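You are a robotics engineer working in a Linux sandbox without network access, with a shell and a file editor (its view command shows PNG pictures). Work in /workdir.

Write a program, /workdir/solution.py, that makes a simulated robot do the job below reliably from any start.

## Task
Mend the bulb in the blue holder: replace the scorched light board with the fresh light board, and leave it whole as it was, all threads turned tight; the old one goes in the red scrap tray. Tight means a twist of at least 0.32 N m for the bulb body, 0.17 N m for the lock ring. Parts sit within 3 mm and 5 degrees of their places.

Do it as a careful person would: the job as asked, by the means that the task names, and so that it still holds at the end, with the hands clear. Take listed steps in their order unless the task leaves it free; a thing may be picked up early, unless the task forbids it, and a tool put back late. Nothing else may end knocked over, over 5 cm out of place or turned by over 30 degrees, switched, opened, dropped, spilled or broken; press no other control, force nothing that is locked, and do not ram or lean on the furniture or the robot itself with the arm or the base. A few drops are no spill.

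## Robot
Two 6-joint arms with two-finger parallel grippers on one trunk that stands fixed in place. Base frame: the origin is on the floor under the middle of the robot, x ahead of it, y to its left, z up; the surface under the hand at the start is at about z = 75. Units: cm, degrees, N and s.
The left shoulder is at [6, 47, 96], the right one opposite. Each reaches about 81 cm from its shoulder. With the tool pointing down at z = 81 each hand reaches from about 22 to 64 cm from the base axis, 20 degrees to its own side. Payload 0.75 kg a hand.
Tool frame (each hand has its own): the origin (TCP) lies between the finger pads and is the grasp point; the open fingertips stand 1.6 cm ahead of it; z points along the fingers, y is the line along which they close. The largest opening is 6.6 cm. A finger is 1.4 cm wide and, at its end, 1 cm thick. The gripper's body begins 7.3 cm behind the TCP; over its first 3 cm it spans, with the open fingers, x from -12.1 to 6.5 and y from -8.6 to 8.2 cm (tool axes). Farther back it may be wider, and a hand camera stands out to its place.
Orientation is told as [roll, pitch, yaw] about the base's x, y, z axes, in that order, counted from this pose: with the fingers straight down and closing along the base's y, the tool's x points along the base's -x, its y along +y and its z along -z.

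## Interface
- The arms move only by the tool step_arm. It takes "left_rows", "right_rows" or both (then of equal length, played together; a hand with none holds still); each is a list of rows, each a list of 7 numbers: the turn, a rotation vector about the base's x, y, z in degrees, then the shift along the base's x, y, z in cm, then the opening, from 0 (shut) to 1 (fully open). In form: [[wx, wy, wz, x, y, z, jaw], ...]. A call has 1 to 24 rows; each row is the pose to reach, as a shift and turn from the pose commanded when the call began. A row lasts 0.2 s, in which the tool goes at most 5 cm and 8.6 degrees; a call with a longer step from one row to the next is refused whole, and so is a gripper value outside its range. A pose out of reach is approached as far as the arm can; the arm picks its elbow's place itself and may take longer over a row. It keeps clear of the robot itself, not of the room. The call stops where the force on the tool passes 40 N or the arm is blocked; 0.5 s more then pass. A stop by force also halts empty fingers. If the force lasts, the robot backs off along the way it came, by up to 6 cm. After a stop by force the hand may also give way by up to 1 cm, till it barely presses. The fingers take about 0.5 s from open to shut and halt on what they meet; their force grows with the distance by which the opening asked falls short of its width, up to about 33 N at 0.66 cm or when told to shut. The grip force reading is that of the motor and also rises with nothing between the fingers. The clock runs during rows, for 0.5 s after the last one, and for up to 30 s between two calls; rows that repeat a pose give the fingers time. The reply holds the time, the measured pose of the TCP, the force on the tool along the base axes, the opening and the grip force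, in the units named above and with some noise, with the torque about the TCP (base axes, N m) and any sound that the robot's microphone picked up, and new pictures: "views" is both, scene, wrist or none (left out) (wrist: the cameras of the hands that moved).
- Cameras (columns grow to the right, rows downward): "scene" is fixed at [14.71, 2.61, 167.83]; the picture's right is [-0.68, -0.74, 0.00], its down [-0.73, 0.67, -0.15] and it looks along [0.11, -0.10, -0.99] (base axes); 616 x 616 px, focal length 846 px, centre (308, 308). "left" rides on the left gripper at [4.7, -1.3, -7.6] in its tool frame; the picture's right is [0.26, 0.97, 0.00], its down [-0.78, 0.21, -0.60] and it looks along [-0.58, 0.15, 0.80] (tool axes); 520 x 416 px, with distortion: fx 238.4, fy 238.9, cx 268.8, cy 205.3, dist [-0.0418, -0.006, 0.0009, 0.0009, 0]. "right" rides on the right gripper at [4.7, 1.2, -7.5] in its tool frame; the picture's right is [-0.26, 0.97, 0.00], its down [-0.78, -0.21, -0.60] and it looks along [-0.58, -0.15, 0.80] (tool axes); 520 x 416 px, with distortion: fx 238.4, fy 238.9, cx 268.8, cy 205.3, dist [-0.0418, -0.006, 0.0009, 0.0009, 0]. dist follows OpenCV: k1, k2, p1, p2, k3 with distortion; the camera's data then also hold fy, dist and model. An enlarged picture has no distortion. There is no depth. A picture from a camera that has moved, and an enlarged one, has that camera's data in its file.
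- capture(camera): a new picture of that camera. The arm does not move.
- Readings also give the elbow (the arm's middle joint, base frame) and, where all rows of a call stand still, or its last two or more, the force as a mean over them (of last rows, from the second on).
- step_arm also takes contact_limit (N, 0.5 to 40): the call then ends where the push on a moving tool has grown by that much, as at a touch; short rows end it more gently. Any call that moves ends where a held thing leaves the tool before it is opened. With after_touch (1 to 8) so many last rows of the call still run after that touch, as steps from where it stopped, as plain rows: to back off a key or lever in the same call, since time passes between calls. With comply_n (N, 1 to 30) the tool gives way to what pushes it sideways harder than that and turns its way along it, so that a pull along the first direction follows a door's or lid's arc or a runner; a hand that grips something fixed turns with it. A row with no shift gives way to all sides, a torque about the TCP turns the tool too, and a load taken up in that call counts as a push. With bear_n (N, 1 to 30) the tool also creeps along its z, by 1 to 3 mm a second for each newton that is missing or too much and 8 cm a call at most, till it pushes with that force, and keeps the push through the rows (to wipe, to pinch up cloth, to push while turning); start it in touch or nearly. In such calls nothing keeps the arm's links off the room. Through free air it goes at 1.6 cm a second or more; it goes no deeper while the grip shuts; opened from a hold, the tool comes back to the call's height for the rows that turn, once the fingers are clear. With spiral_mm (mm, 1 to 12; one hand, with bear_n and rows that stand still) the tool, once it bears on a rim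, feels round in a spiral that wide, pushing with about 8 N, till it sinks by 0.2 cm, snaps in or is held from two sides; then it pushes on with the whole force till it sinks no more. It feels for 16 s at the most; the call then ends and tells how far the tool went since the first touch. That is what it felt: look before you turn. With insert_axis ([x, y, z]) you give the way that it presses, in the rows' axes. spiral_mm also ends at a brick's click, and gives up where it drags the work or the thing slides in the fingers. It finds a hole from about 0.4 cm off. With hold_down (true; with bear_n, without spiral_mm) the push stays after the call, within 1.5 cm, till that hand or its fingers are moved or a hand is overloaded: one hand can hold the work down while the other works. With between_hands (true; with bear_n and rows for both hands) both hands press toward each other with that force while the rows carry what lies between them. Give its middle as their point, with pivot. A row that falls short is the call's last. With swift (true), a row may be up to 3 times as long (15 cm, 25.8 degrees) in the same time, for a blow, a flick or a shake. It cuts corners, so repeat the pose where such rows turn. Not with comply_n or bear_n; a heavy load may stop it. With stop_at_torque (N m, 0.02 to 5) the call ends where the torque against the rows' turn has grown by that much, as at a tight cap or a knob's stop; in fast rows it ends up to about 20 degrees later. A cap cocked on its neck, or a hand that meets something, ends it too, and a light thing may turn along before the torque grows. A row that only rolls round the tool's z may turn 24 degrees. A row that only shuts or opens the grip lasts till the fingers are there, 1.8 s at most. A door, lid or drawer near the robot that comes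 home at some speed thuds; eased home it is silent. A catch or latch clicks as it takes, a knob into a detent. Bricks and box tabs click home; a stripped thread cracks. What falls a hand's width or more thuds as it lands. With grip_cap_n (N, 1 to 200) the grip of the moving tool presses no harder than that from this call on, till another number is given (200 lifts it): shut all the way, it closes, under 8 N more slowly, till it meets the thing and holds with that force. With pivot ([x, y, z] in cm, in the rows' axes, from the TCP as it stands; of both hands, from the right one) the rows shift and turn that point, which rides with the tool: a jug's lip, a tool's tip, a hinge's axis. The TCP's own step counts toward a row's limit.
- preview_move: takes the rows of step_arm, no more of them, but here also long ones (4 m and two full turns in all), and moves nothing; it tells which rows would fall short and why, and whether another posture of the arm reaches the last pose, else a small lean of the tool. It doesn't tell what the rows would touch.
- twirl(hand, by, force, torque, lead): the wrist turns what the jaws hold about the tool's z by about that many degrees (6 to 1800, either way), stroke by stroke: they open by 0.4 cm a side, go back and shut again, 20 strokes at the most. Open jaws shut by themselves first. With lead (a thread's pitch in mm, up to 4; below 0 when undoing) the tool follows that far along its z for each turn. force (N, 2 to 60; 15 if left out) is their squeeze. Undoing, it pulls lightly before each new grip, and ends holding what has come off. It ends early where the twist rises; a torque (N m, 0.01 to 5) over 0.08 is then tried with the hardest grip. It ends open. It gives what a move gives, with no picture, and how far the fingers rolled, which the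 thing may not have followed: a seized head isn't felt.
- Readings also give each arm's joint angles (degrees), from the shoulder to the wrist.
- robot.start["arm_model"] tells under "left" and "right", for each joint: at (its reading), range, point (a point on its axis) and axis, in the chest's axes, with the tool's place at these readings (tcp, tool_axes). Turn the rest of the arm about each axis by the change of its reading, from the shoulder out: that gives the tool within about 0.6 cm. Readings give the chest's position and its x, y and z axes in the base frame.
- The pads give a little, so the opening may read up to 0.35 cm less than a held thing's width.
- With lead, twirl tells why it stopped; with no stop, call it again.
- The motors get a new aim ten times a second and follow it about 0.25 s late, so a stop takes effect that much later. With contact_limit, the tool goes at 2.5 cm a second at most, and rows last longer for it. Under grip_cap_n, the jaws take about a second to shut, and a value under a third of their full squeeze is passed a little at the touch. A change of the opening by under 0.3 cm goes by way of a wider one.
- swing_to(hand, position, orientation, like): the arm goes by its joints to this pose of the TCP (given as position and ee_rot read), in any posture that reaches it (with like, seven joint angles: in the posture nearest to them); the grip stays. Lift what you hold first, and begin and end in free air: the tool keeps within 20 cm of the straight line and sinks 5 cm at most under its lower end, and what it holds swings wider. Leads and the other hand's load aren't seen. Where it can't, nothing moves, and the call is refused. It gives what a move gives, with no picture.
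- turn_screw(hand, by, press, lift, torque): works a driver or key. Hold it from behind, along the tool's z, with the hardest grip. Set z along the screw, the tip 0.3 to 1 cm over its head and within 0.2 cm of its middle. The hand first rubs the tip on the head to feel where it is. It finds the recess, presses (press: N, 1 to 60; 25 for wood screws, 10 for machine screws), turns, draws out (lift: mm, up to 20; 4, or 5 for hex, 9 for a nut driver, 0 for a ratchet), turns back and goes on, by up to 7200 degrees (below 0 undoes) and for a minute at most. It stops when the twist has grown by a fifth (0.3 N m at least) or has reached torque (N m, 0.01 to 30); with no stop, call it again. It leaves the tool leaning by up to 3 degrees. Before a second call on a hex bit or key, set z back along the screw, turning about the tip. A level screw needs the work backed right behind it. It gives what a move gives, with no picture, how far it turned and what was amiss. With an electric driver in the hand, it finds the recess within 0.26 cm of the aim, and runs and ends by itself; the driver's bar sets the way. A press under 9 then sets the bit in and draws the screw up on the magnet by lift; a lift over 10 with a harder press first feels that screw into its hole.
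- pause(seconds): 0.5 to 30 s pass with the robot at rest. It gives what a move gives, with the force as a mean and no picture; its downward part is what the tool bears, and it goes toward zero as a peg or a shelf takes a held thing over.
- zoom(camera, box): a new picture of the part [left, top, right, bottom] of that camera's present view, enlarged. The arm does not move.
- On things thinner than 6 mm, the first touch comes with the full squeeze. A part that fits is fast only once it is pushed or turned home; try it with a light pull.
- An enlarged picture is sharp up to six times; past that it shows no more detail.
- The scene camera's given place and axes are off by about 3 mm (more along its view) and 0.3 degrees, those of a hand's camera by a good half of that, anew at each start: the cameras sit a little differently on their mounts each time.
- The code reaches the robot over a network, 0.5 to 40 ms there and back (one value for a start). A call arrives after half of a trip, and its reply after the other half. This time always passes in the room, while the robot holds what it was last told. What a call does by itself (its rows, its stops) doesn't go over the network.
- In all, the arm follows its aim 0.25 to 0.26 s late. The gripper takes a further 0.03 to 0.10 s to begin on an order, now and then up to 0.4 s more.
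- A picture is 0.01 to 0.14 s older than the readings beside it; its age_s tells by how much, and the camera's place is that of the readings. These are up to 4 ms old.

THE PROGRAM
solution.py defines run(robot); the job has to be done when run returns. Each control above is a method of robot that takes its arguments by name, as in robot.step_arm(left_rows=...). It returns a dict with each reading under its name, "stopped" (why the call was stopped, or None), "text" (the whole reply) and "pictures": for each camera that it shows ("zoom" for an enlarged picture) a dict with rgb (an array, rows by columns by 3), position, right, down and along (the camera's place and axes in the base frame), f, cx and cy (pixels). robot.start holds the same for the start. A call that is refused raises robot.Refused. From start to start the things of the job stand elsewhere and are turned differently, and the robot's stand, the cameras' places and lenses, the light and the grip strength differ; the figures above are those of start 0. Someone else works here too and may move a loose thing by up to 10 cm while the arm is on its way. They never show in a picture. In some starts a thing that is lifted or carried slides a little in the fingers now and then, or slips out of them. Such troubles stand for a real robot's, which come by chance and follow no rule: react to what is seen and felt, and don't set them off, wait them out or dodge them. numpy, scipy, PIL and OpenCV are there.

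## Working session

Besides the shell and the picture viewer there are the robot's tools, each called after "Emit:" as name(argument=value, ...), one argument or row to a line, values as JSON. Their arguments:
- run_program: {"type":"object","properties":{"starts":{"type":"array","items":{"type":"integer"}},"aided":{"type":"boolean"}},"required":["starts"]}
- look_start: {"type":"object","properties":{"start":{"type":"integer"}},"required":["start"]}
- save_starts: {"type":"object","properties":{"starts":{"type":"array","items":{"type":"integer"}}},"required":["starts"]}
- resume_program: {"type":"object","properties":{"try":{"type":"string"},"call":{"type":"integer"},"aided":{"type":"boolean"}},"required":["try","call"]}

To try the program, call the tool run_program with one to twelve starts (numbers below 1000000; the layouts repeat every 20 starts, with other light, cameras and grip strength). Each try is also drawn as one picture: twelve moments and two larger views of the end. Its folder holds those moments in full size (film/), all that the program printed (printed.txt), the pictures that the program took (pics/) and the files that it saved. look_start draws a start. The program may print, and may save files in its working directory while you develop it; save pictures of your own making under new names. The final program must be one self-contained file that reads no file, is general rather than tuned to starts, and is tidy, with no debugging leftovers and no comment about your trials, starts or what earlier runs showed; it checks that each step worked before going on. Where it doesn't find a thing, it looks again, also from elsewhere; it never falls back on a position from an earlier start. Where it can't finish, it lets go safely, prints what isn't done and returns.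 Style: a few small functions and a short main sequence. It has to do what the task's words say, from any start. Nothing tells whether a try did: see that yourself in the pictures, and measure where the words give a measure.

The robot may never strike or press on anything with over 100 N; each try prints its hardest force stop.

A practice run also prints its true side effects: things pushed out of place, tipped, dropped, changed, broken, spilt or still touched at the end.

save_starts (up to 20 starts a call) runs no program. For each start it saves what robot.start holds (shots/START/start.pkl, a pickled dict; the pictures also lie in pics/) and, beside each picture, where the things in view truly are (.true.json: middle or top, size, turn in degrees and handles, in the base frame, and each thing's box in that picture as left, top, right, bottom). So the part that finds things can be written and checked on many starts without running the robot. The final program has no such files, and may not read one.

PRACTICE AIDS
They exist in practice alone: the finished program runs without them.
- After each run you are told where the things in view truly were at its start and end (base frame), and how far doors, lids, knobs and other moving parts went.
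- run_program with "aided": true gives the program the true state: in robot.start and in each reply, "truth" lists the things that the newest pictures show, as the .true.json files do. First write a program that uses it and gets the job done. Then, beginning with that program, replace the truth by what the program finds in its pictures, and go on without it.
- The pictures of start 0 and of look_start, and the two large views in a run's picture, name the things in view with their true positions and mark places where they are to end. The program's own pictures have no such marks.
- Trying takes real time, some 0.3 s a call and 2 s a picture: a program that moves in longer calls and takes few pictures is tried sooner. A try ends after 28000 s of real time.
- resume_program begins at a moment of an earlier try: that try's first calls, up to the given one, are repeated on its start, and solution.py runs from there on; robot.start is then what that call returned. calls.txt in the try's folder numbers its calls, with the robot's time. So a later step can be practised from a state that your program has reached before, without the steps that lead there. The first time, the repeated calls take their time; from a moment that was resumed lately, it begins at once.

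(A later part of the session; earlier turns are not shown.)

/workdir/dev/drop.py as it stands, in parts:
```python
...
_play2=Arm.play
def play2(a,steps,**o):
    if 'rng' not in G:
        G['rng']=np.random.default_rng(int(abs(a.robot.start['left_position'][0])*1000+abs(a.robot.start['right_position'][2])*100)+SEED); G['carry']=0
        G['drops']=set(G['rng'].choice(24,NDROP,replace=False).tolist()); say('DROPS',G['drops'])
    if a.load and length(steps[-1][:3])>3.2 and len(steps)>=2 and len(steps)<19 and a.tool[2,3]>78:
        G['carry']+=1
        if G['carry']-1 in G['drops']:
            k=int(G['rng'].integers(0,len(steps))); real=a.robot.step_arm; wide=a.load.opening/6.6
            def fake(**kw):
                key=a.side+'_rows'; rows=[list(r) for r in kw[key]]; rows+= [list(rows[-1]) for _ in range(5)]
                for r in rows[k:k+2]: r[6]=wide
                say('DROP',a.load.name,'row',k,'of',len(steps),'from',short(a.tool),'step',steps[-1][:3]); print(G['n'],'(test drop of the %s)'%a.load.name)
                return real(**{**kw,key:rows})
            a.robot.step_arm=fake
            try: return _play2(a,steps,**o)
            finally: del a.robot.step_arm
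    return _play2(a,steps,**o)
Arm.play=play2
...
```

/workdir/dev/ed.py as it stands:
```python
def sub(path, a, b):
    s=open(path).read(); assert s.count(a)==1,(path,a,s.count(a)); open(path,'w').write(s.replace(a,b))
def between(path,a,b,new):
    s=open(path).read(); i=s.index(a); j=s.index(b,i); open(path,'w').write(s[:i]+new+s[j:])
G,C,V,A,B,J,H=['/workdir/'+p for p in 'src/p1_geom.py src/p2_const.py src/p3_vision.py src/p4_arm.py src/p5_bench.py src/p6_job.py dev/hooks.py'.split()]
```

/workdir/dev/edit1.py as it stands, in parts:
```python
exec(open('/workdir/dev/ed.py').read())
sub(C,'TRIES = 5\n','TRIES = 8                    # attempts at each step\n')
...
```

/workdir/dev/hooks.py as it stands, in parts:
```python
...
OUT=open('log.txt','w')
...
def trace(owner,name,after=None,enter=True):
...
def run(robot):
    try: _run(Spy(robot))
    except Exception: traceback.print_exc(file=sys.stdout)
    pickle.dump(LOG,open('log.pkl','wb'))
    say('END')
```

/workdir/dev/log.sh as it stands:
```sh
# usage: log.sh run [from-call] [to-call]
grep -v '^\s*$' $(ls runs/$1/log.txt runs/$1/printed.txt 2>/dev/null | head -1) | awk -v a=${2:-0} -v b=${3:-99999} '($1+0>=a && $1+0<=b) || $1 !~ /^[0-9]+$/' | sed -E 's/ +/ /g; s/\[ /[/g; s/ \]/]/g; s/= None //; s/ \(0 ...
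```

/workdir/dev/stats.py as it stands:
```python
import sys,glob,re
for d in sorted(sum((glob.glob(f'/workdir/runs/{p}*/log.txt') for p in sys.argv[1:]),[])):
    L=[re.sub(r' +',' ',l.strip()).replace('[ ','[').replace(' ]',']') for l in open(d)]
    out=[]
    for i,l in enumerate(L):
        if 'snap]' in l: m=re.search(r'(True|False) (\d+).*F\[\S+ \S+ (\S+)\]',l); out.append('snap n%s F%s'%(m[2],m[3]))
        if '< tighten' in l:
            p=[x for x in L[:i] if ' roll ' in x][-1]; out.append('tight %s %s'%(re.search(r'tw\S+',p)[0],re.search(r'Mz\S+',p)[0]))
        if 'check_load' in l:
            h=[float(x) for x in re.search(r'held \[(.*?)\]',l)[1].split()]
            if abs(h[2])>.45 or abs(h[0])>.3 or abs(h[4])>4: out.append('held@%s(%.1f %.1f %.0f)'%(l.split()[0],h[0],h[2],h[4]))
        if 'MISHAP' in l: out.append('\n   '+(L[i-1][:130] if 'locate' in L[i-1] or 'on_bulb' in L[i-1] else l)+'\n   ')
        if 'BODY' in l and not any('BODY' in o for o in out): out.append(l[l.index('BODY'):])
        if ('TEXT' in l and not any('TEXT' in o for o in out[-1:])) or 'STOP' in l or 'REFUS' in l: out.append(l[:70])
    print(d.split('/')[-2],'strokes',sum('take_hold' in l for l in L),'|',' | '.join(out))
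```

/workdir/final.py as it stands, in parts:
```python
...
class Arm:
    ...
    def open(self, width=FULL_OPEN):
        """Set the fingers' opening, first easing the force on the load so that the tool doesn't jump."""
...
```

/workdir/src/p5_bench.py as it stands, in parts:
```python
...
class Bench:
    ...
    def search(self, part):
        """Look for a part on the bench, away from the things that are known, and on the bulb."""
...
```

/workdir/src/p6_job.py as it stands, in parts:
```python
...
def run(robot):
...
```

Emit:
run_program(
  starts=[300,301,302,304,305,306,308,309],
  aided=true,
)

```text
start 300: the program ran to its end; ended at 180 s after 167 calls; force stops 0; side effects: none; picture: runs/042_start300/film.png
truly, at the start (base frame, cm): bulb body middle [36.0, -4.5, 80.8], turned -90.0 degrees; fresh light board middle [33.1, -18.3, 76.1], turned 46.0 degrees; milky dome middle [36.0, -4.5, 86.6], turned -90.0 degrees; red scrap tray top [39.3, 11.3, 75.4], turned -108.0 degrees; spring stand iron plug middle [53.7, -14.0, 80.1], turned 90.0 degrees; short stand iron plug middle [53.7, -8.0, 80.1], turned 90.0 degrees; red scrap tray middle [39.3, 11.3, 76.1], turned -108.0 degrees; iron strip switch middle [53.6, -2.5, 78.1], turned to -12.0 degrees (shut -12.0, open 12.0)
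truly, at the end (base frame, cm): bulb body middle [36.0, -4.5, 80.8], turned -90.0 degrees; fresh light board middle [33.1, -18.3, 76.1], turned 46.0 degrees; lock ring middle [27.4, -22.0, 75.7], turned -17.0 degrees; milky dome middle [28.4, -13.0, 77.1], turned 124.0 degrees; scorched light board middle [36.0, -4.5, 85.0], turned -90.0 degrees; red scrap tray top [39.3, 11.3, 75.4], turned -108.0 degrees; spring stand iron plug middle [53.7, -14.0, 80.1], turned 90.0 degrees; short stand iron plug middle [53.7, -8.0, 80.1], turned 90.0 degrees; iron strip switch middle [53.6, -2.5, 78.1], turned to -12.0 degrees (shut -12.0, open 12.0); red scrap tray middle [39.3, 11.3, 76.1], turned -108.0 degrees; red probe lead middle [55.5, 56.2, 75.3]; spring stand iron cord middle [67.1, -4.8, 78.0]; short stand iron cord middle [68.1, -6.3, 77.1]; flux brush middle [69.1, -8.9, 77.0], turned -85.0 degrees
truly, parts that move: iron strip switch turns from -12 (shut) to 12 (open) degrees: -12 at the start, -12 to -12 on the way, -12 at the end
166 (test drop of the lock ring)
Traceback (most recent call last):
  File "solution.py", line 1271, in run
    try: _run(Spy(robot))
         ~~~~^^^^^^^^^^^^
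  File "solution.py", line 1146, in run
    reason = attempt(bench, *step)
  File "solution.py", line 1125, in attempt
    return step(bench, *parts)
  File "solution.py", line 1000, in put_aside
    park(bench, bench.worker, [bench.worker])
    ~~~~^^^^^^^^^^^^^^^^^^^^^^^^^^^^^^^^^^^^^
  File "solution.py", line 1177, in g
    try: r=f(*a,**k)
           ~^^^^^^^^
  File "solution.py", line 954, in park
    bench.go(arm, arm.carrying(standing(spot + (0, 0, 5.5), yaw)))
    ~~~~~~~~^^^^^^^^^^^^^^^^^^^^^^^^^^^^^^^^^^^^^^^^^^^^^^^^^^^^^^
  File "solution.py", line 708, in go
    arm.travel(goal, self.top + 4)
    ~~~~~~~~~~^^^^^^^^^^^^^^^^^^^^
  File "solution.py", line 608, in travel
    self.move(goal)
    ~~~~~~~~~^^^^^^
  File "solution.py", line 579, in move
    self.shift(self.way_to(goal), pace)
    ~~~~~~~~~~^^^^^^^^^^^^^^^^^^^^^^^^^
  File "solution.py", line 1243, in shift
    r=_shift(a,step,pace)
  File "solution.py", line 556, in shift
    self.play([steps[0] / 2] * (length(steps[0][:3]) > 3.5) + steps)
    ~~~~~~~~~^^^^^^^^^^^^^^^^^^^^^^^^^^^^^^^^^^^^^^^^^^^^^^^^^^^^^^^
  File "solution.py", line 1292, in play2
    try: return _play2(a,steps,**o)
                ~~~~~~^^^^^^^^^^^^^
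  File "solution.py", line 1259, in play
    try: return _play(a,steps,**o)
                ~~~~~^^^^^^^^^^^^^
  File "solution.py", line 535, in play
    self.open(part.opening)
    ~~~~~~~~~^^^^^^^^^^^^^^
  File "solution.py", line 1223, in open_
    t=a.tool; r=_open(a,*x); g=gap(t,a.tool)
                ~~~~~^^^^^^
  File "solution.py", line 645, in open
    self.play([np.zeros(6)] * 2)
    ~~~~~~~~~^^^^^^^^^^^^^^^^^^^
  File "solution.py", line 1294, in play2
    return _play2(a,steps,**o)
  File "solution.py", line 1259, in play
    try: return _play(a,steps,**o)
                ~~~~~^^^^^^^^^^^^^
  File "solution.py", line 525, in play
    self.reply = self.robot.step_arm(**{self.side + "_rows": rows}, **options)
                 ~~~~~~~~~~~~~~~~~~~^^^^^^^^^^^^^^^^^^^^^^^^^^^^^^^^^^^^^^^^^^
  File "solution.py", line 1289, in fake
    say('DROP',a.load.name,'row',k,'of',len(steps),'from',short(a.tool),'step',steps[-1][:3]); print(G['n'],'(test drop of the %s)'%a.load.name)
               ^^^^^^^^^^^
AttributeError: 'NoneType' object has no attribute 'name'

start 301: the program ran to its end; ended at 201 s after 186 calls; force stops 0; side effects: mend old was dropped, not set down; picture: runs/042_start301/film.png
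truly, at the start (base frame, cm): bulb body middle [36.0, 0.5, 80.8], turned -90.0 degrees; fresh light board middle [29.1, -9.0, 76.1], turned 176.0 degrees; milky dome middle [36.0, 0.5, 86.6], turned -90.0 degrees; red scrap tray top [32.4, 12.2, 75.4], turned -72.0 degrees; red scrap tray middle [32.4, 12.2, 76.1], turned -72.0 degrees; iron strip switch middle [53.6, 2.5, 78.1], turned to -12.0 degrees (shut -12.0, open 12.0); empty bulb housing middle [60.1, 27.8, 76.9], turned 71.0 degrees; spring stand iron plug middle [53.7, -9.0, 80.1], turned 90.0 degrees; short stand iron plug middle [53.7, -3.0, 80.1], turned 90.0 degrees; worn green sponge middle [66.8, 8.8, 78.0]; teal sponge middle [69.7, 16.4, 78.3]; bottle cap middle [76.6, 15.8, 91.3], turned -90.0 degrees; desoldering pump middle [65.6, 37.5, 76.3], turned -173.0 degrees; spring stand iron cord middle [67.1, 0.2, 78.0]; alcohol bottle middle [76.6, 15.8, 84.0], turned -90.0 degrees
truly, at the end (base frame, cm): bulb body middle [36.0, 0.5, 80.8], turned -90.0 degrees; fresh light board middle [29.1, -9.0, 76.1], turned 176.0 degrees; lock ring middle [28.5, -16.0, 75.7], turned -27.0 degrees; milky dome middle [36.0, -10.4, 77.1], turned 163.0 degrees; scorched light board middle [34.2, 6.3, 78.2], turned -81.0 degrees; red scrap tray top [32.4, 12.2, 75.4], turned -72.0 degrees; red scrap tray middle [32.4, 12.2, 76.1], turned -72.0 degrees; iron strip switch middle [53.6, 2.5, 78.1], turned to -12.0 degrees (shut -12.0, open 12.0); short stand iron plug middle [53.7, -3.0, 80.1], turned 90.0 degrees; spring stand iron plug middle [53.7, -9.0, 80.1], turned 90.0 degrees; empty bulb housing middle [60.1, 27.8, 76.9], turned 71.0 degrees; worn green sponge middle [66.8, 8.8, 78.0]; spring stand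 iron cord middle [67.1, 0.2, 78.0]; teal sponge middle [69.7, 16.4, 78.3]; short stand iron cord middle [68.1, -1.3, 77.1]; flux brush middle [69.1, -3.9, 77.0], turned -85.0 degrees
truly, parts that move: iron strip switch turns from -12 (shut) to 12 (open) degrees: -12 at the start, -12 to -12 on the way, -12 at the end
185 (test drop of the scorched board)
Traceback (most recent call last):
  File "solution.py", line 1271, in run
    try: _run(Spy(robot))
         ~~~~^^^^^^^^^^^^
  File "solution.py", line 1146, in run
    reason = attempt(bench, *step)
  File "solution.py", line 1125, in attempt
    return step(bench, *parts)
  File "solution.py", line 1177, in g
    try: r=f(*a,**k)
           ~^^^^^^^^
  File "solution.py", line 1017, in scrap
    bench.go(arm, arm.carrying(standing(point + (0, 0, 10), yaw)))
    ~~~~~~~~^^^^^^^^^^^^^^^^^^^^^^^^^^^^^^^^^^^^^^^^^^^^^^^^^^^^^^
  File "solution.py", line 708, in go
    arm.travel(goal, self.top + 4)
    ~~~~~~~~~~^^^^^^^^^^^^^^^^^^^^
  File "solution.py", line 606, in travel
    self.move(lift(max(0.0, height - goal[2, 3])) @ goal)
    ~~~~~~~~~^^^^^^^^^^^^^^^^^^^^^^^^^^^^^^^^^^^^^^^^^^^^
  File "solution.py", line 579, in move
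    self.shift(self.way_to(goal), pace)
    ~~~~~~~~~~^^^^^^^^^^^^^^^^^^^^^^^^^
  File "solution.py", line 1243, in shift
    r=_shift(a,step,pace)
  File "solution.py", line 556, in shift
    self.play([steps[0] / 2] * (length(steps[0][:3]) > 3.5) + steps)
    ~~~~~~~~~^^^^^^^^^^^^^^^^^^^^^^^^^^^^^^^^^^^^^^^^^^^^^^^^^^^^^^^
  File "solution.py", line 1292, in play2
    try: return _play2(a,steps,**o)
                ~~~~~~^^^^^^^^^^^^^
  File "solution.py", line 1259, in play
    try: return _play(a,steps,**o)
                ~~~~~^^^^^^^^^^^^^
  File "solution.py", line 535, in play
    self.open(part.opening)
    ~~~~~~~~~^^^^^^^^^^^^^^
  File "solution.py", line 1223, in open_
    t=a.tool; r=_open(a,*x); g=gap(t,a.tool)
                ~~~~~^^^^^^
  File "solution.py", line 645, in open
    self.play([np.zeros(6)] * 2)
    ~~~~~~~~~^^^^^^^^^^^^^^^^^^^
  File "solution.py", line 1294, in play2
    return _play2(a,steps,**o)
  File "solution.py", line 1259, in play
    try: return _play(a,steps,**o)
                ~~~~~^^^^^^^^^^^^^
  File "solution.py", line 525, in play
    self.reply = self.robot.step_arm(**{self.side + "_rows": rows}, **options)
                 ~~~~~~~~~~~~~~~~~~~^^^^^^^^^^^^^^^^^^^^^^^^^^^^^^^^^^^^^^^^^^
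  File "solution.py", line 1289, in fake
    say('DROP',a.load.name,'row',k,'of',len(steps),'from',short(a.tool),'step',steps[-1][:3]); print(G['n'],'(test drop of the %s)'%a.load.name)
               ^^^^^^^^^^^
AttributeError: 'NoneType' object has no attribute 'name'

start 302: the program ran to its end; ended at 441 s after 451 calls; force stops 0; side effects: none; picture: runs/042_start302/film.png
truly, at the start (base frame, cm): bulb body middle [41.0, 0.5, 80.8], turned -90.0 degrees; fresh light board middle [35.1, 12.9, 76.1], turned 75.0 degrees; milky dome middle [41.0, 0.5, 86.6], turned -90.0 degrees; red scrap tray top [49.4, 16.0, 75.4], turned -77.0 degrees; red scrap tray middle [49.4, 16.0, 76.1], turned -77.0 degrees; empty bulb housing middle [65.1, 27.8, 76.9], turned 71.0 degrees; iron strip switch middle [58.6, 2.5, 78.1], turned to -12.0 degrees (shut -12.0, open 12.0); spring stand iron plug middle [58.7, -9.0, 80.1], turned 90.0 degrees; short stand iron plug middle [58.7, -3.0, 80.1], turned 90.0 degrees; desoldering pump middle [70.6, 37.5, 76.3], turned -173.0 degrees; worn green sponge middle [71.8, 8.8, 78.0]; teal sponge middle [74.7, 16.4, 78.3]; bottle cap middle [81.6, 15.8, 91.3], turned -90.0 degrees
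truly, at the end (base frame, cm): bulb body middle [41.0, 0.5, 80.8], turned -90.0 degrees; fresh light board middle [41.0, 0.5, 85.0], turned 42.0 degrees; milky dome middle [41.0, 0.5, 86.6], turned -139.0 degrees; scorched light board middle [49.4, 15.8, 76.5], turned -73.0 degrees; red scrap tray top [49.5, 15.9, 75.4], turned -77.0 degrees; red scrap tray middle [49.5, 15.9, 76.1], turned -77.0 degrees
truly, parts that move: iron strip switch turns from -12 (shut) to 12 (open) degrees: -12 at the start, -12 to -12 on the way, -12 at the end

start 304: the program ran to its end; ended at 95 s after 90 calls; force stops 0; side effects: none; picture: runs/042_start304/film.png
truly, at the start (base frame, cm): bulb body middle [36.0, 0.5, 80.8], turned -90.0 degrees; fresh light board middle [35.4, -10.9, 76.1], turned -175.0 degrees; milky dome middle [36.0, 0.5, 86.6], turned -90.0 degrees; red scrap tray top [30.6, 15.4, 75.4], turned -105.0 degrees; red scrap tray middle [30.6, 15.4, 76.1], turned -105.0 degrees; spring stand iron plug middle [53.7, -9.0, 80.1], turned 90.0 degrees; short stand iron plug middle [53.7, -3.0, 80.1], turned 90.0 degrees; iron strip switch middle [53.6, 2.5, 78.1], turned to -12.0 degrees (shut -12.0, open 12.0); empty bulb housing middle [60.0, 27.8, 76.9], turned 71.0 degrees; worn green sponge middle [66.8, 8.8, 78.0]; teal sponge middle [69.7, 16.4, 78.3]; bottle cap middle [76.6, 15.8, 91.3], turned -90.0 degrees; spring stand iron cord middle [67.1, 0.2, 78.0]; desoldering pump middle [65.6, 37.5, 76.3], turned -173.0 degrees; short stand iron cord middle [68.1, -1.3, 77.1]; alcohol bottle middle [76.6, 15.8, 84.0], turned -90.0 degrees
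truly, at the end (base frame, cm): bulb body middle [36.0, 0.5, 80.8], turned -90.0 degrees; fresh light board middle [35.4, -10.9, 76.1], turned -175.0 degrees; lock ring middle [36.0, 0.5, 84.9], turned -90.0 degrees; milky dome middle [28.4, -8.0, 77.1], turned -147.0 degrees; scorched light board middle [36.0, 0.5, 85.0], turned -90.0 degrees; red scrap tray top [30.6, 15.4, 75.4], turned -105.0 degrees; red scrap tray middle [30.6, 15.4, 76.1], turned -105.0 degrees; spring stand iron plug middle [53.7, -9.0, 80.1], turned 90.0 degrees; short stand iron plug middle [53.7, -3.0, 80.1], turned 90.0 degrees; iron strip switch middle [53.6, 2.5, 78.1], turned to -12.0 degrees (shut -12.0, open 12.0); tweezers middle [52.9, 52.2, 75.5], turned 76.0 degrees; tweezer leaf middle [53.1, 50.9, 75.4], turned to -0.0 degrees (shut 0.0, open 4.0); spring stand iron cord middle [67.1, 0.2, 78.0]; short stand iron cord middle [68.1, -1.3, 77.1]; flux brush middle [69.1, -3.9, 77.0], turned -85.0 degrees; worn green sponge middle [66.8, 8.8, 78.0]
truly, parts that move: iron strip switch turns from -12 (shut) to 12 (open) degrees: -12 at the start, -12 to -12 on the way, -12 at the end; tweezer leaf turns from 0 (shut) to 4 (open) degrees: -0 at the start, -0 to -0 on the way, -0 at the end
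89 (test drop of the dome)
Traceback (most recent call last):
  File "solution.py", line 1271, in run
    try: _run(Spy(robot))
         ~~~~^^^^^^^^^^^^
  File "solution.py", line 1146, in run
    reason = attempt(bench, *step)
  File "solution.py", line 1125, in attempt
    return step(bench, *parts)
  File "solution.py", line 1000, in put_aside
    park(bench, bench.worker, [bench.worker])
    ~~~~^^^^^^^^^^^^^^^^^^^^^^^^^^^^^^^^^^^^^
  File "solution.py", line 1177, in g
    try: r=f(*a,**k)
           ~^^^^^^^^
  File "solution.py", line 954, in park
    bench.go(arm, arm.carrying(standing(spot + (0, 0, 5.5), yaw)))
    ~~~~~~~~^^^^^^^^^^^^^^^^^^^^^^^^^^^^^^^^^^^^^^^^^^^^^^^^^^^^^^
  File "solution.py", line 708, in go
    arm.travel(goal, self.top + 4)
    ~~~~~~~~~~^^^^^^^^^^^^^^^^^^^^
  File "solution.py", line 608, in travel
    self.move(goal)
    ~~~~~~~~~^^^^^^
  File "solution.py", line 579, in move
    self.shift(self.way_to(goal), pace)
    ~~~~~~~~~~^^^^^^^^^^^^^^^^^^^^^^^^^
  File "solution.py", line 1243, in shift
    r=_shift(a,step,pace)
  File "solution.py", line 556, in shift
    self.play([steps[0] / 2] * (length(steps[0][:3]) > 3.5) + steps)
    ~~~~~~~~~^^^^^^^^^^^^^^^^^^^^^^^^^^^^^^^^^^^^^^^^^^^^^^^^^^^^^^^
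  File "solution.py", line 1292, in play2
    try: return _play2(a,steps,**o)
                ~~~~~~^^^^^^^^^^^^^
  File "solution.py", line 1259, in play
    try: return _play(a,steps,**o)
                ~~~~~^^^^^^^^^^^^^
  File "solution.py", line 535, in play
    self.open(part.opening)
    ~~~~~~~~~^^^^^^^^^^^^^^
  File "solution.py", line 1223, in open_
    t=a.tool; r=_open(a,*x); g=gap(t,a.tool)
                ~~~~~^^^^^^
  File "solution.py", line 645, in open
    self.play([np.zeros(6)] * 2)
    ~~~~~~~~~^^^^^^^^^^^^^^^^^^^
  File "solution.py", line 1294, in play2
    return _play2(a,steps,**o)
  File "solution.py", line 1259, in play
    try: return _play(a,steps,**o)
                ~~~~~^^^^^^^^^^^^^
  File "solution.py", line 525, in play
    self.reply = self.robot.step_arm(**{self.side + "_rows": rows}, **options)
                 ~~~~~~~~~~~~~~~~~~~^^^^^^^^^^^^^^^^^^^^^^^^^^^^^^^^^^^^^^^^^^
  File "solution.py", line 1289, in fake
    say('DROP',a.load.name,'row',k,'of',len(steps),'from',short(a.tool),'step',steps[-1][:3]); print(G['n'],'(test drop of the %s)'%a.load.name)
               ^^^^^^^^^^^
AttributeError: 'NoneType' object has no attribute 'name'

start 305: the program ran to its end; ended at 435 s after 444 calls; force stops 0; side effects: none; picture: runs/042_start305/film.png
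truly, at the start (base frame, cm): bulb body middle [36.0, -4.5, 80.8], turned -90.0 degrees; fresh light board middle [35.7, -14.9, 76.1], turned 31.0 degrees; milky dome middle [36.0, -4.5, 86.6], turned -90.0 degrees; red scrap tray top [35.1, 14.6, 75.4], turned -64.0 degrees; red scrap tray middle [35.1, 14.6, 76.1], turned -64.0 degrees; spring stand iron plug middle [53.7, -14.0, 80.1], turned 90.0 degrees; short stand iron plug middle [53.7, -8.0, 80.1], turned 90.0 degrees; iron strip switch middle [53.6, -2.5, 78.1], turned to -12.0 degrees (shut -12.0, open 12.0)
truly, at the end (base frame, cm): bulb body middle [36.0, -4.5, 80.8], turned -90.0 degrees; fresh light board middle [36.0, -4.5, 85.0], turned 138.0 degrees; milky dome middle [36.0, -4.5, 86.6], turned 11.0 degrees; scorched light board middle [35.1, 14.5, 76.5], turned -41.0 degrees; red scrap tray top [35.0, 14.6, 75.4], turned -64.0 degrees; tweezers middle [52.9, 47.2, 75.5], turned 76.0 degrees; tweezer leaf middle [53.2, 45.9, 75.4], turned to -0.0 degrees (shut 0.0, open 4.0); red scrap tray middle [35.0, 14.6, 76.1], turned -64.0 degrees; spring stand iron plug middle [53.7, -14.0, 80.1], turned 90.0 degrees
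truly, parts that move: iron strip switch turns from -12 (shut) to 12 (open) degrees: -12 at the start, -12 to -12 on the way, -12 at the end; tweezer leaf turns from 0 (shut) to 4 (open) degrees: -0 at the start, -0 to -0 on the way, -0 at the end
411 the dome doesn't snap home

start 306: the program ran to its end; ended at 468 s after 457 calls; force stops 0; side effects: none; picture: runs/042_start306/film.png
truly, at the start (base frame, cm): fresh light board middle [45.5, -20.4, 76.1], turned -33.0 degrees; milky dome middle [46.0, -4.5, 86.6], turned -90.0 degrees; red scrap tray top [43.9, 11.6, 75.4], turned -75.0 degrees; red scrap tray middle [43.9, 11.6, 76.1], turned -75.0 degrees; spring stand iron plug middle [63.7, -14.0, 80.1], turned 90.0 degrees
truly, at the end (base frame, cm): bulb body middle [46.0, -4.5, 80.8], turned -90.0 degrees; fresh light board middle [46.0, -4.5, 85.0], turned -20.0 degrees; lock ring middle [46.0, -4.5, 84.9], turned 138.0 degrees; milky dome middle [39.5, -13.2, 77.1], turned 49.0 degrees; scorched light board middle [44.0, 11.6, 76.5], turned 35.0 degrees; red scrap tray top [44.0, 11.5, 75.4], turned -75.0 degrees; spring stand iron plug middle [63.7, -14.0, 80.1], turned 90.0 degrees; short stand iron plug middle [63.7, -8.0, 80.1], turned 90.0 degrees; red scrap tray middle [44.0, 11.5, 76.1], turned -75.0 degrees; iron strip switch middle [63.6, -2.5, 78.1], turned to -12.0 degrees (shut -12.0, open 12.0); spring stand iron cord middle [77.1, -4.8, 78.0]; short stand iron cord middle [78.1, -6.3, 77.1]; flux brush middle [79.1, -8.9, 77.0], turned -85.0 degrees; worn green sponge middle [76.8, 3.8, 78.0]
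truly, parts that move: iron strip switch turns from -12 (shut) to 12 (open) degrees: -12 at the start, -12 to -12 on the way, -12 at the end
rop of the dome)
Traceback (most recent call last):
  File "solution.py", line 1271, in run
    try: _run(Spy(robot))
         ~~~~^^^^^^^^^^^^
  File "solution.py", line 1146, in run
    reason = attempt(bench, *step)
  File "solution.py", line 1125, in attempt
    return step(bench, *parts)
  File "solution.py", line 1177, in g
    try: r=f(*a,**k)
           ~^^^^^^^^
  File "solution.py", line 1051, in press_in
    home = offer(bench, part, 0)
  File "solution.py", line 1029, in offer
    bench.go(arm, arm.carrying(bench.seat(part, yaw, POST_TOP + 1.9 - RIM - part.seat)))
    ~~~~~~~~^^^^^^^^^^^^^^^^^^^^^^^^^^^^^^^^^^^^^^^^^^^^^^^^^^^^^^^^^^^^^^^^^^^^^^^^^^^^
  File "solution.py", line 708, in go
    arm.travel(goal, self.top + 4)
    ~~~~~~~~~~^^^^^^^^^^^^^^^^^^^^
  File "solution.py", line 602, in travel
    self.move(lift(height - self.tool[2, 3]) @ self.tool)
    ~~~~~~~~~^^^^^^^^^^^^^^^^^^^^^^^^^^^^^^^^^^^^^^^^^^^^
  File "solution.py", line 579, in move
    self.shift(self.way_to(goal), pace)
    ~~~~~~~~~~^^^^^^^^^^^^^^^^^^^^^^^^^
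  File "solution.py", line 1243, in shift
    r=_shift(a,step,pace)
  File "solution.py", line 556, in shift
    self.play([steps[0] / 2] * (length(steps[0][:3]) > 3.5) + steps)
    ~~~~~~~~~^^^^^^^^^^^^^^^^^^^^^^^^^^^^^^^^^^^^^^^^^^^^^^^^^^^^^^^
  File "solution.py", line 1292, in play2
    try: return _play2(a,steps,**o)
                ~~~~~~^^^^^^^^^^^^^
  File "solution.py", line 1259, in play
    try: return _play(a,steps,**o)
                ~~~~~^^^^^^^^^^^^^
  File "solution.py", line 535, in play
    self.open(part.opening)
    ~~~~~~~~~^^^^^^^^^^^^^^
  File "solution.py", line 1223, in open_
    t=a.tool; r=_open(a,*x); g=gap(t,a.tool)
                ~~~~~^^^^^^
  File "solution.py", line 645, in open
    self.play([np.zeros(6)] * 2)
    ~~~~~~~~~^^^^^^^^^^^^^^^^^^^
  File "solution.py", line 1294, in play2
    return _play2(a,steps,**o)
  File "solution.py", line 1259, in play
    try: return _play(a,steps,**o)
                ~~~~~^^^^^^^^^^^^^
  File "solution.py", line 525, in play
    self.reply = self.robot.step_arm(**{self.side + "_rows": rows}, **options)
                 ~~~~~~~~~~~~~~~~~~~^^^^^^^^^^^^^^^^^^^^^^^^^^^^^^^^^^^^^^^^^^
  File "solution.py", line 1289, in fake
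    say('DROP',a.load.name,'row',k,'of',len(steps),'from',short(a.tool),'step',steps[-1][:3]); print(G['n'],'(test drop of the %s)'%a.load.name)
               ^^^^^^^^^^^
AttributeError: 'NoneType' object has no attribute 'name'

start 308: the program ran to its end; ended at 382 s after 383 calls; force stops 0; side effects: mend dome on the floor; picture: runs/042_start308/film.png
truly, at the start (base frame, cm): bulb body middle [36.0, -9.5, 80.8], turned -90.0 degrees; fresh light board middle [44.6, -9.2, 76.1], turned 28.0 degrees; milky dome middle [36.0, -9.5, 86.6], turned -90.0 degrees; red scrap tray top [36.6, 2.6, 75.4], turned -14.0 degrees; red scrap tray middle [36.6, 2.6, 76.1], turned -14.0 degrees; spring stand iron plug middle [53.7, -19.0, 80.1], turned 90.0 degrees; iron strip switch middle [53.6, -7.5, 78.1], turned to -12.0 degrees (shut -12.0, open 12.0); short stand iron plug middle [53.7, -13.0, 80.1], turned 90.0 degrees; empty bulb housing middle [60.0, 17.8, 76.9], turned 71.0 degrees; worn green sponge middle [66.8, -1.2, 78.0]; teal sponge middle [69.7, 6.4, 78.3]; flux brush middle [69.1, -13.9, 77.0], turned -85.0 degrees; spring stand iron cord middle [67.1, -9.8, 78.0]; bottle cap middle [76.6, 5.8, 91.3], turned -90.0 degrees; short stand iron cord middle [68.1, -11.3, 77.1]; desoldering pump middle [65.6, 27.5, 76.3], turned -173.0 degrees
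truly, at the end (base frame, cm): bulb body middle [36.0, -9.5, 80.8], turned -90.0 degrees; fresh light board middle [36.0, -9.5, 85.0], turned 35.0 degrees; lock ring middle [36.0, -9.5, 84.9], turned 130.0 degrees; milky dome middle [41.1, -5.1, 2.1], turned -64.0 degrees; scorched light board middle [36.5, 2.9, 76.5], turned -93.0 degrees; red scrap tray top [36.5, 3.0, 75.4], turned -14.0 degrees; red scrap tray middle [36.5, 3.0, 76.1], turned -14.0 degrees; short stand iron plug middle [53.7, -13.0, 80.1], turned 90.0 degrees; iron strip switch middle [53.6, -7.5, 78.1], turned to -12.0 degrees (shut -12.0, open 12.0); spring stand iron plug middle [53.7, -19.0, 80.1], turned 90.0 degrees; spring stand iron cord middle [67.1, -9.8, 78.0]; worn green sponge middle [66.8, -1.2, 78.0]; short stand iron cord middle [68.1, -11.3, 77.1]; flux brush middle [69.1, -13.9, 77.0], turned -85.0 degrees; tweezers middle [52.9, 42.2, 75.5], turned 76.0 degrees; tweezer leaf middle [53.1, 40.9, 75.4], turned to -0.0 degrees (shut 0.0, open 4.0)
truly, parts that move: iron strip switch turns from -12 (shut) to 12 (open) degrees: -12 at the start, -12 to -12 on the way, -12 at the end; tweezer leaf turns from 0 (shut) to 4 (open) degrees: -0 at the start, -0 to -0 on the way, -0 at the end
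rop of the dome)
Traceback (most recent call last):
  File "solution.py", line 1271, in run
    try: _run(Spy(robot))
         ~~~~^^^^^^^^^^^^
  File "solution.py", line 1146, in run
    reason = attempt(bench, *step)
  File "solution.py", line 1125, in attempt
    return step(bench, *parts)
  File "solution.py", line 1177, in g
    try: r=f(*a,**k)
           ~^^^^^^^^
  File "solution.py", line 1051, in press_in
    home = offer(bench, part, 0)
  File "solution.py", line 1029, in offer
    bench.go(arm, arm.carrying(bench.seat(part, yaw, POST_TOP + 1.9 - RIM - part.seat)))
    ~~~~~~~~^^^^^^^^^^^^^^^^^^^^^^^^^^^^^^^^^^^^^^^^^^^^^^^^^^^^^^^^^^^^^^^^^^^^^^^^^^^^
  File "solution.py", line 708, in go
    arm.travel(goal, self.top + 4)
    ~~~~~~~~~~^^^^^^^^^^^^^^^^^^^^
  File "solution.py", line 606, in travel
    self.move(lift(max(0.0, height - goal[2, 3])) @ goal)
    ~~~~~~~~~^^^^^^^^^^^^^^^^^^^^^^^^^^^^^^^^^^^^^^^^^^^^
  File "solution.py", line 579, in move
    self.shift(self.way_to(goal), pace)
    ~~~~~~~~~~^^^^^^^^^^^^^^^^^^^^^^^^^
  File "solution.py", line 1243, in shift
    r=_shift(a,step,pace)
  File "solution.py", line 556, in shift
    self.play([steps[0] / 2] * (length(steps[0][:3]) > 3.5) + steps)
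    ~~~~~~~~~^^^^^^^^^^^^^^^^^^^^^^^^^^^^^^^^^^^^^^^^^^^^^^^^^^^^^^^
  File "solution.py", line 1292, in play2
    try: return _play2(a,steps,**o)
                ~~~~~~^^^^^^^^^^^^^
  File "solution.py", line 1259, in play
    try: return _play(a,steps,**o)
                ~~~~~^^^^^^^^^^^^^
  File "solution.py", line 535, in play
    self.open(part.opening)
    ~~~~~~~~~^^^^^^^^^^^^^^
  File "solution.py", line 1223, in open_
    t=a.tool; r=_open(a,*x); g=gap(t,a.tool)
                ~~~~~^^^^^^
  File "solution.py", line 645, in open
    self.play([np.zeros(6)] * 2)
    ~~~~~~~~~^^^^^^^^^^^^^^^^^^^
  File "solution.py", line 1294, in play2
    return _play2(a,steps,**o)
  File "solution.py", line 1259, in play
    try: return _play(a,steps,**o)
                ~~~~~^^^^^^^^^^^^^
  File "solution.py", line 525, in play
    self.reply = self.robot.step_arm(**{self.side + "_rows": rows}, **options)
                 ~~~~~~~~~~~~~~~~~~~^^^^^^^^^^^^^^^^^^^^^^^^^^^^^^^^^^^^^^^^^^
  File "solution.py", line 1289, in fake
    say('DROP',a.load.name,'row',k,'of',len(steps),'from',short(a.tool),'step',steps[-1][:3]); print(G['n'],'(test drop of the %s)'%a.load.name)
               ^^^^^^^^^^^
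AttributeError: 'NoneType' object has no attribute 'name'

start 309: the program ran to its end; ended at 296 s after 282 calls; force stops 0; side effects: none; picture: runs/042_start309/film.png
truly, at the start (base frame, cm): bulb body middle [36.0, 0.5, 80.8], turned -90.0 degrees; fresh light board middle [31.9, -14.2, 76.1], turned 42.0 degrees; milky dome middle [36.0, 0.5, 86.6], turned -90.0 degrees; red scrap tray top [42.8, 16.4, 75.4], turned -90.0 degrees; spring stand iron plug middle [53.7, -9.0, 80.1], turned 90.0 degrees; red scrap tray middle [42.8, 16.4, 76.1], turned -90.0 degrees; short stand iron plug middle [53.7, -3.0, 80.1], turned 90.0 degrees; iron strip switch middle [53.6, 2.5, 78.1], turned to -12.0 degrees (shut -12.0, open 12.0); empty bulb housing middle [60.0, 27.8, 76.9], turned 71.0 degrees; worn green sponge middle [66.8, 8.8, 78.0]; spring stand iron cord middle [67.1, 0.2, 78.0]; short stand iron cord middle [68.1, -1.3, 77.1]; flux brush middle [69.1, -3.9, 77.0], turned -85.0 degrees; teal sponge middle [69.7, 16.4, 78.3]; bottle cap middle [76.6, 15.8, 91.3], turned -90.0 degrees
truly, at the end (base frame, cm): bulb body middle [36.0, 0.5, 80.8], turned -90.0 degrees; fresh light board middle [31.9, -13.9, 76.1], turned 116.0 degrees; lock ring middle [38.5, -10.5, 75.7], turned -103.0 degrees; milky dome middle [28.1, -7.5, 77.1], turned 122.0 degrees; scorched light board middle [42.6, 16.4, 76.5], turned -72.0 degrees; red scrap tray top [42.8, 16.5, 75.4], turned -90.0 degrees; short stand iron plug middle [53.7, -3.0, 80.1], turned 90.0 degrees; iron strip switch middle [53.6, 2.5, 78.1], turned to -12.0 degrees (shut -12.0, open 12.0); spring stand iron plug middle [53.7, -9.0, 80.1], turned 90.0 degrees; red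 scrap tray middle [42.8, 16.5, 76.1], turned -90.0 degrees; spring stand iron cord middle [67.1, 0.2, 78.0]; worn green sponge middle [66.8, 8.8, 78.0]; short stand iron cord middle [68.1, -1.3, 77.1]; flux brush middle [69.1, -3.9, 77.0], turned -85.0 degrees; spare led board middle [72.0, 4.9, 79.3], turned -93.0 degrees; empty bulb housing middle [60.0, 27.8, 76.9], turned 71.0 degrees
truly, parts that move: iron strip switch turns from -12 (shut) to 12 (open) degrees: -12 at the start, -12 to -12 on the way, -12 at the end; tweezer leaf turns from 0 (shut) to 4 (open) degrees: -0 at the start, -0 to -0 on the way, -0 at the end
the fresh board)
Traceback (most recent call last):
  File "solution.py", line 1271, in run
    try: _run(Spy(robot))
         ~~~~^^^^^^^^^^^^
  File "solution.py", line 1146, in run
    reason = attempt(bench, *step)
  File "solution.py", line 1125, in attempt
    return step(bench, *parts)
  File "solution.py", line 1177, in g
    try: r=f(*a,**k)
           ~^^^^^^^^
  File "solution.py", line 1051, in press_in
    home = offer(bench, part, 0)
  File "solution.py", line 1029, in offer
    bench.go(arm, arm.carrying(bench.seat(part, yaw, POST_TOP + 1.9 - RIM - part.seat)))
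    ~~~~~~~~^^^^^^^^^^^^^^^^^^^^^^^^^^^^^^^^^^^^^^^^^^^^^^^^^^^^^^^^^^^^^^^^^^^^^^^^^^^^
  File "solution.py", line 708, in go
    arm.travel(goal, self.top + 4)
    ~~~~~~~~~~^^^^^^^^^^^^^^^^^^^^
  File "solution.py", line 606, in travel
    self.move(lift(max(0.0, height - goal[2, 3])) @ goal)
    ~~~~~~~~~^^^^^^^^^^^^^^^^^^^^^^^^^^^^^^^^^^^^^^^^^^^^
  File "solution.py", line 579, in move
    self.shift(self.way_to(goal), pace)
    ~~~~~~~~~~^^^^^^^^^^^^^^^^^^^^^^^^^
  File "solution.py", line 1243, in shift
    r=_shift(a,step,pace)
  File "solution.py", line 556, in shift
    self.play([steps[0] / 2] * (length(steps[0][:3]) > 3.5) + steps)
    ~~~~~~~~~^^^^^^^^^^^^^^^^^^^^^^^^^^^^^^^^^^^^^^^^^^^^^^^^^^^^^^^
  File "solution.py", line 1292, in play2
    try: return _play2(a,steps,**o)
                ~~~~~~^^^^^^^^^^^^^
  File "solution.py", line 1259, in play
    try: return _play(a,steps,**o)
                ~~~~~^^^^^^^^^^^^^
  File "solution.py", line 535, in play
    self.open(part.opening)
    ~~~~~~~~~^^^^^^^^^^^^^^
  File "solution.py", line 1223, in open_
    t=a.tool; r=_open(a,*x); g=gap(t,a.tool)
                ~~~~~^^^^^^
  File "solution.py", line 645, in open
    self.play([np.zeros(6)] * 2)
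    ~~~~~~~~~^^^^^^^^^^^^^^^^^^^
  File "solution.py", line 1294, in play2
    return _play2(a,steps,**o)
  File "solution.py", line 1259, in play
    try: return _play(a,steps,**o)
                ~~~~~^^^^^^^^^^^^^
  File "solution.py", line 525, in play
    self.reply = self.robot.step_arm(**{self.side + "_rows": rows}, **options)
                 ~~~~~~~~~~~~~~~~~~~^^^^^^^^^^^^^^^^^^^^^^^^^^^^^^^^^^^^^^^^^^
  File "solution.py", line 1289, in fake
    say('DROP',a.load.name,'row',k,'of',len(steps),'from',short(a.tool),'step',steps[-1][:3]); print(G['n'],'(test drop of the %s)'%a.load.name)
               ^^^^^^^^^^^
AttributeError: 'NoneType' object has no attribute 'name'
```

```bash
cd /workdir && python3 - <<'E'
exec(open('/workdir/dev/ed.py').read())
sub('/workdir/dev/drop.py',"                return real(**{**kw,key:rows})","                del a.robot.step_arm\n                return real(**{**kw,key:rows})")
sub('/workdir/dev/drop.py',"""            try: return _play2(a,steps,**o)
            finally: del a.robot.step_arm
""","")
sub('/workdir/dev/drop.py',"choice(24,","choice(19,")
sub(H,"traceback.print_exc(file=sys.stdout)","traceback.print_exc(file=OUT); print('CRASH',repr(sys.exc_info()[1]))")
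E
python3 dev/stats.py 042; W=230 sh dev/log.sh 042_start305 392 435; grep -E "^(39[6-9]|40[0-9]|41[01]) " runs/042_start305/trace.txt | sed -E 's/ +/ /g' | cut -c1-200; grep -h "DROP " runs/042*/log.txt | cut -c1-150
```

```text
042_start300 strokes 4 | held@83(0.0 0.6 2)
042_start301 strokes 5 | 
042_start302 strokes 8 | snap n3 F9.1 | tight tw115 Mz0.60 | 394 386 TEXT left hand out of reach, approached as far as the arm can: | snap n8 F13.2
042_start304 strokes 1 | 
042_start305 strokes 8 | snap n4 F6. | tight tw114 Mz0.82 | snap n6 F18.7 | 
   411 411 MISHAP the dome doesn't snap home
    | held@416(0.3 -0.3 13) | held@419(0.3 -0.3 16) | snap n9 F13.4
042_start306 strokes 8 | snap n3 F1.1 | tight tw105 Mz0.61
042_start308 strokes 8 | held@246(-0.4 -0.3 1) | snap n4 F6.7 | tight tw113 Mz0.62
042_start309 strokes 5 | 
393 399 < check_load right held [0.08 -0. -0.22 -0.05 1.88 -0.] [0.8, 0.65, 0.28] -> [35.88 -5.28 88.3] t1.7 TRUE [35.9 -4.8 88.2] t0 y11.0
394 399 < realign right [-0.01 -0.08 -0.02] [1. 0.97]
397 400 < check_load right held [0.08 -0. -0.22 -0.21 2.08 -0.] [0.79, 0.66, 0.37] -> [35.92 -5.02 87.21] t1.1 TRUE [35.9 -4.7 87.2] t1 y10.0
398 400 < realign right [0.1 0.07 0.01] [1. 0.98]
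404 406 settle 0.07 (-8 -24 -32|0.5) (-4 -11 -11|0.4) (1 19 4|0.5) (-4 -12 5|0.4) (10 5 9|0.6) (-6 0 8|0.2)
410 410 lower [[35.99 -4.89 85.58] t2.1 18 snap] False 6 7.36:3 7.24:7 6.99:9 6.62:11 6.58:18 6.54:19 | tool [36.14 -4.68 86.54] t3.0 tw-1 F[-0.4 -1.7 18.7] Mz-0.03 w5.79 TRUE [36.3 -4.1 84.9] t12 y10.0
411 411 MISHAP the dome doesn't snap home
411 411 > recover 
412 412 > press_in dome
416 415 < check_load right held [0.26 0.01 -0.27 -0.87 12.92 0.01] [0.72, 0.48, 0.29] -> [35.82 -5.09 88.16] t10.4 TRUE [36.1 -4.4 88.1] t12 y11.0
417 415 < realign right [-0.02 0.04 0.11] [1. 0.99]
419 416 < check_load right held [0.32 -0. -0.29 -0.27 15.62 0.09] [0.76, 0.35, 0.32] -> [36.08 -4.94 87.66] t3.1 TRUE [36.2 -4.4 87.7] t3 y11.0
420 416 < realign right [-0.03 0.04 -0.04] [1. 0.98]
431 425 HEARD snap
431 425 lower [[35.91 -4.99 85.53] t15.6 18 snap] False 9 6.35:3 6.09:5 6.05:6 6.04:8 6.02:12 6.00:12 5.95:13 | tool [35.9 -4.95 85.95] t16.1 tw-2 F[-3.8 -6.1 13.4] Mz0.00 w5.80 TRUE [36. -4.5 84.5] t0 y11.0
396 r shift 1 step [-0.16 -0.25 -0.01 -0.71 0.46 -0.01] tool [35.94 -4.97 88.84] q [54.91 37.16 67.53 -1.41 75.74 1.5 ] lag [ 1. 0.79 1. -1.37 1. 1. ] F [-2.7 -4. -0.1] w 5.77
399 r shift 2 step [ 0.36 0.19 -1. 1.51 -0.46 -0.27] tool [36.08 -4.65 88.15] q [54.74 37.47 68.35 -0.91 73.16 1.23] lag [-1. 0.68 0.64 1. -1. -0.3 ] F [1. 2.2 2.1] w 5.77
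400 r shift 1 step [ 0.02 -0.24 -0.24 -0.57 -0.24 0.14] tool [36.04 -4.78 87.94] q [54.73 37.49 68.73 -0.98 72.94 1.18] lag [-1. 0.87 1. -1. -1. 0.19] F [2.3 2.4 2.8] w 5.77
401 r shift 1 step [-0.11 -0.19 -0. -0.53 0.3 -0.01] tool [35.99 -5.08 87.79] q [54.73 37.56 68.92 -1.38 73.42 1.18] lag [-0.73 1.14 1. -1.96 1. 0.59] F [-2.2 -4.1 1.1] w 5.77
402 r shift 1 step [ 0. 0.33 0. 0.96 -0. -0.07] tool [36.04 -4.77 87.78] q [54.74 37.57 68.91 -1.02 72.65 1.5 ] lag [-0.73 1.08 0.49 1. -1. 0.65] F [0.7 0.9 3. ] w 5.77
403 r shift 1 step [-0.12 -0.21 -0. -0.62 0.35 -0.01] tool [35.9 -4.94 87.74] q [54.71 37.61 68.9 -0.87 73.28 1.4 ] lag [-0.85 1.02 0.5 1. 1. 1. ] F [-2.9 -3.4 0.8] w 5.77
404 r shift 1 step [ 0.18 0.14 0. 0.41 -0.53 0.03] tool [36.06 -4.89 87.75] q [54.72 37.6 68.9 -1.22 72.89 1.41] lag [-0.6 0.97 0.53 -1. -1. 1.57] F [-1.1 0.1 2.3] w 5.77
405 r shift 1 step [-0.18 -0. -0.59 0.04 0.48 -0.09] tool [36.02 -4.84 87.36] q [54.72 38.02 68.93 -1.03 72.62 1.39] lag [-0.7 0.99 1. 1. -1. 1.71] F [ 0.9 -0.2 2.6] w 5.77
406 r shift 1 step [-0.02 -0.03 -0.5 -0.1 0.05 -0. ] tool [36.09 -4.76 87.24] q [54.71 38.01 69.18 -1.03 71.98 1.39] lag [-0.7 1.2 2. 0.45 -2. 1.74] F [0.1 0.8 7.1] w 5.77
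407 r shift 1 step [ 0. 0. -0.5 -0. -0. -0. ] tool [36.09 -4.69 86.99] q [54.73 38.05 69.6 -0.98 71.2 1.4 ] lag [-0.63 1.2 1. 0.36 -1. 1.82] F [1.5 1.8 9.1] w 5.77
408 r shift 1 step [ 0. 0. -0.47 0. 0. -0. ] tool [36.12 -4.71 86.62] q [54.7 38.3 69.91 -0.99 70.59 1.39] lag [-0.77 1.2 1. 0.01 -1. 1.85] F [ 0.4 0.3 10.8] w 5.77
409 r shift 1 step [ 0. 0. -0.35 0. 0. -0. ] tool [36.13 -4.7 86.58] q [54.7 38.18 70.22 -0.99 70.15 1.39] lag [-0.55 1.2 1. 0.06 -1. 1.95] F [ 0.7 1. 18. ] w 5.77
410 r shift 1 step [ 0. 0. -0.33 0. 0. -0. ] tool [36.14 -4.68 86.54] q [54.7 38.18 70.29 -0.99 70. 1.39] lag [-0.53 1.2 1. 0.06 -1. 1.99] F [-0.4 -1.7 18.7] w 5.79
411 r shift 3 step [ 0.26 0.36 3.75 1.82 -1.29 -0.01] tool [36.01 -4.76 87.15] q [54.72 37.98 69.42 -0.84 71.74 1.36] lag [-0.55 -1.04 -1. 0.04 1. 2. ] F [ 3. 6.2 -2.7] w 5.79
166   177  DROP lock ring row 1 of 3 from [ 27.46 -21.56  89.98] t0.6 step [-0.2   0.22 -7.96]
185   198  DROP scorched board row 3 of 6 from [35.96  0.19 90.11] t0.1 step [-3.99 11.54 -1.55]
 89    91  DROP dome row 2 of 4 from [28.26 -7.51 90.24] t0.6 step [ 0.22 -0.29 -9.17]
456   465  DROP dome row 1 of 5 from [ 39.67 -13.37  80.02] t0.1 step [-0.31 -0.32 10.11]
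382   377  DROP dome row 3 of 5 from [ 29.13 -17.5   90.39] t0.4 step [ 6.81  7.92 -0.89]
281   293  DROP fresh board row 0 of 7 from [ 32.38 -14.61  90.29] t0.5 step [ 4.26 14.49 -0.91]
```

```bash
cd /workdir && python3 - <<'E'
import glob,re,numpy as np
def F(l): return float(re.search(r'F \[(.*?)\]',l)[1].split()[2])
def Z(l): return float(re.search(r'tool \[(.*?)\]',l)[1].split()[2])
free=[];dome=[]
for f in sorted(glob.glob('/workdir/runs/03[345]*/trace.txt')+glob.glob('/workdir/runs/041*/trace.txt')):
    L=open(f).read().splitlines(); run=f.split('/')[-2]
    for l in L:
        w=float(l.split()[-1])
        if ' shift ' in l and (Z(l)>88.4 and w>2.5 or 78.5<Z(l)<85): free.append((F(l),run,l.split()[0]))
    n=[int(l.split()[0]) for l in open(f.replace('trace','log')) if 'realign' in l or 'snap]' in l]
    log=[l for l in open(f.replace('trace','log'))]
    i=max(i for i,l in enumerate(log) if '> press_in dome' in l)
    r=[int(l.split()[0]) for l in log[i:] if 'realign' in l]; s=[l for l in log[i:] if 'snap]' in l][0]
    a=[x for x in r if x<int(s.split()[0])][-1]; k=int(re.search(r'(True|False) (\d+)',s)[2]); b=int(s.split()[0])-k
    fs=[F(l) for l in L if a<int(l.split()[0])<=b]; dome.append((run[4:],len(fs),max(fs)))
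free.sort(); print(len(free),np.percentile([x[0] for x in free],[50,90,99,99.9]),free[-8:])
print(dome)
E
```

```text
Traceback (most recent call last):
  File "<stdin>", line 12, in <module>
ValueError: max() iterable argument is empty
```

```bash
cd /workdir && python3 - <<'E'
import glob,re,numpy as np
def F(l): return float(re.search(r'F \[(.*?)\]',l)[1].split()[2])
def Z(l): return float(re.search(r'tool \[(.*?)\]',l)[1].split()[2])
free=[];dome=[]
for f in sorted(glob.glob('/workdir/runs/03[345]*/trace.txt')+glob.glob('/workdir/runs/041*/trace.txt')):
    L=open(f).read().splitlines(); run=f.split('/')[-2]
    for l in L:
        w=float(l.split()[-1])
        if ' shift ' in l and (Z(l)>88.4 and w>2.5 or 78.5<Z(l)<85): free.append((F(l),run,l.split()[0]))
    log=[re.sub(' +',' ',l.strip()) for l in open(f.replace('trace','log'))]
    i=min(i for i,l in enumerate(log) if '> press_in dome' in l)
    r=[int(l.split()[0]) for l in log[i:] if 'realign' in l]; s=[l for l in log[i:] if 'snap]' in l][0]
    a=[x for x in r if x<int(s.split()[0])][-1]; k=int(re.search(r'(True|False) (\d+)',s)[2]); b=int(s.split()[0])-k
    fs=[F(l) for l in L if a<int(l.split()[0])<=b]; dome.append('%s:%d/%.0f'%(run[9:],len(fs),max(fs)))
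free.sort(); print(len(free),np.percentile([x[0] for x in free],[50,90,99,99.9]),free[-8:])
print(' '.join(dome))
E
```

```text
4335 [0.6 2.7 3.5 3.9] [(3.8, '035_start104', '195'), (3.9, '033_start9', '266'), (3.9, '041_start273', '336'), (3.9, '041_start286', '165'), (4.0, '033_start9', '210'), (4.0, '035_start106', '256'), (4.1, '033_start5', '209'), (5.4, '033_start4', '202')]
0:4/2 1:3/7 10:1/3 11:3/2 18:4/7 4:10/11 5:1/3 9:1/2 12:5/8 13:1/3 14:3/2 15:3/4 16:3/9 17:2/8 22:5/4 26:5/3 27:4/2 38:4/4 100:5/3 101:4/2 102:4/1 103:7/8 104:6/6 105:1/3 106:3/11 107:1/4 108:4/2 109:7/6 110:4/3 113:5/8 205:3/2 218:1/2 220:1/2 228:2/2 248:2/5 254:4/3 264:7/6 270:8/9 271:5/5 273:5/5 281:4/4 286:12/12
```

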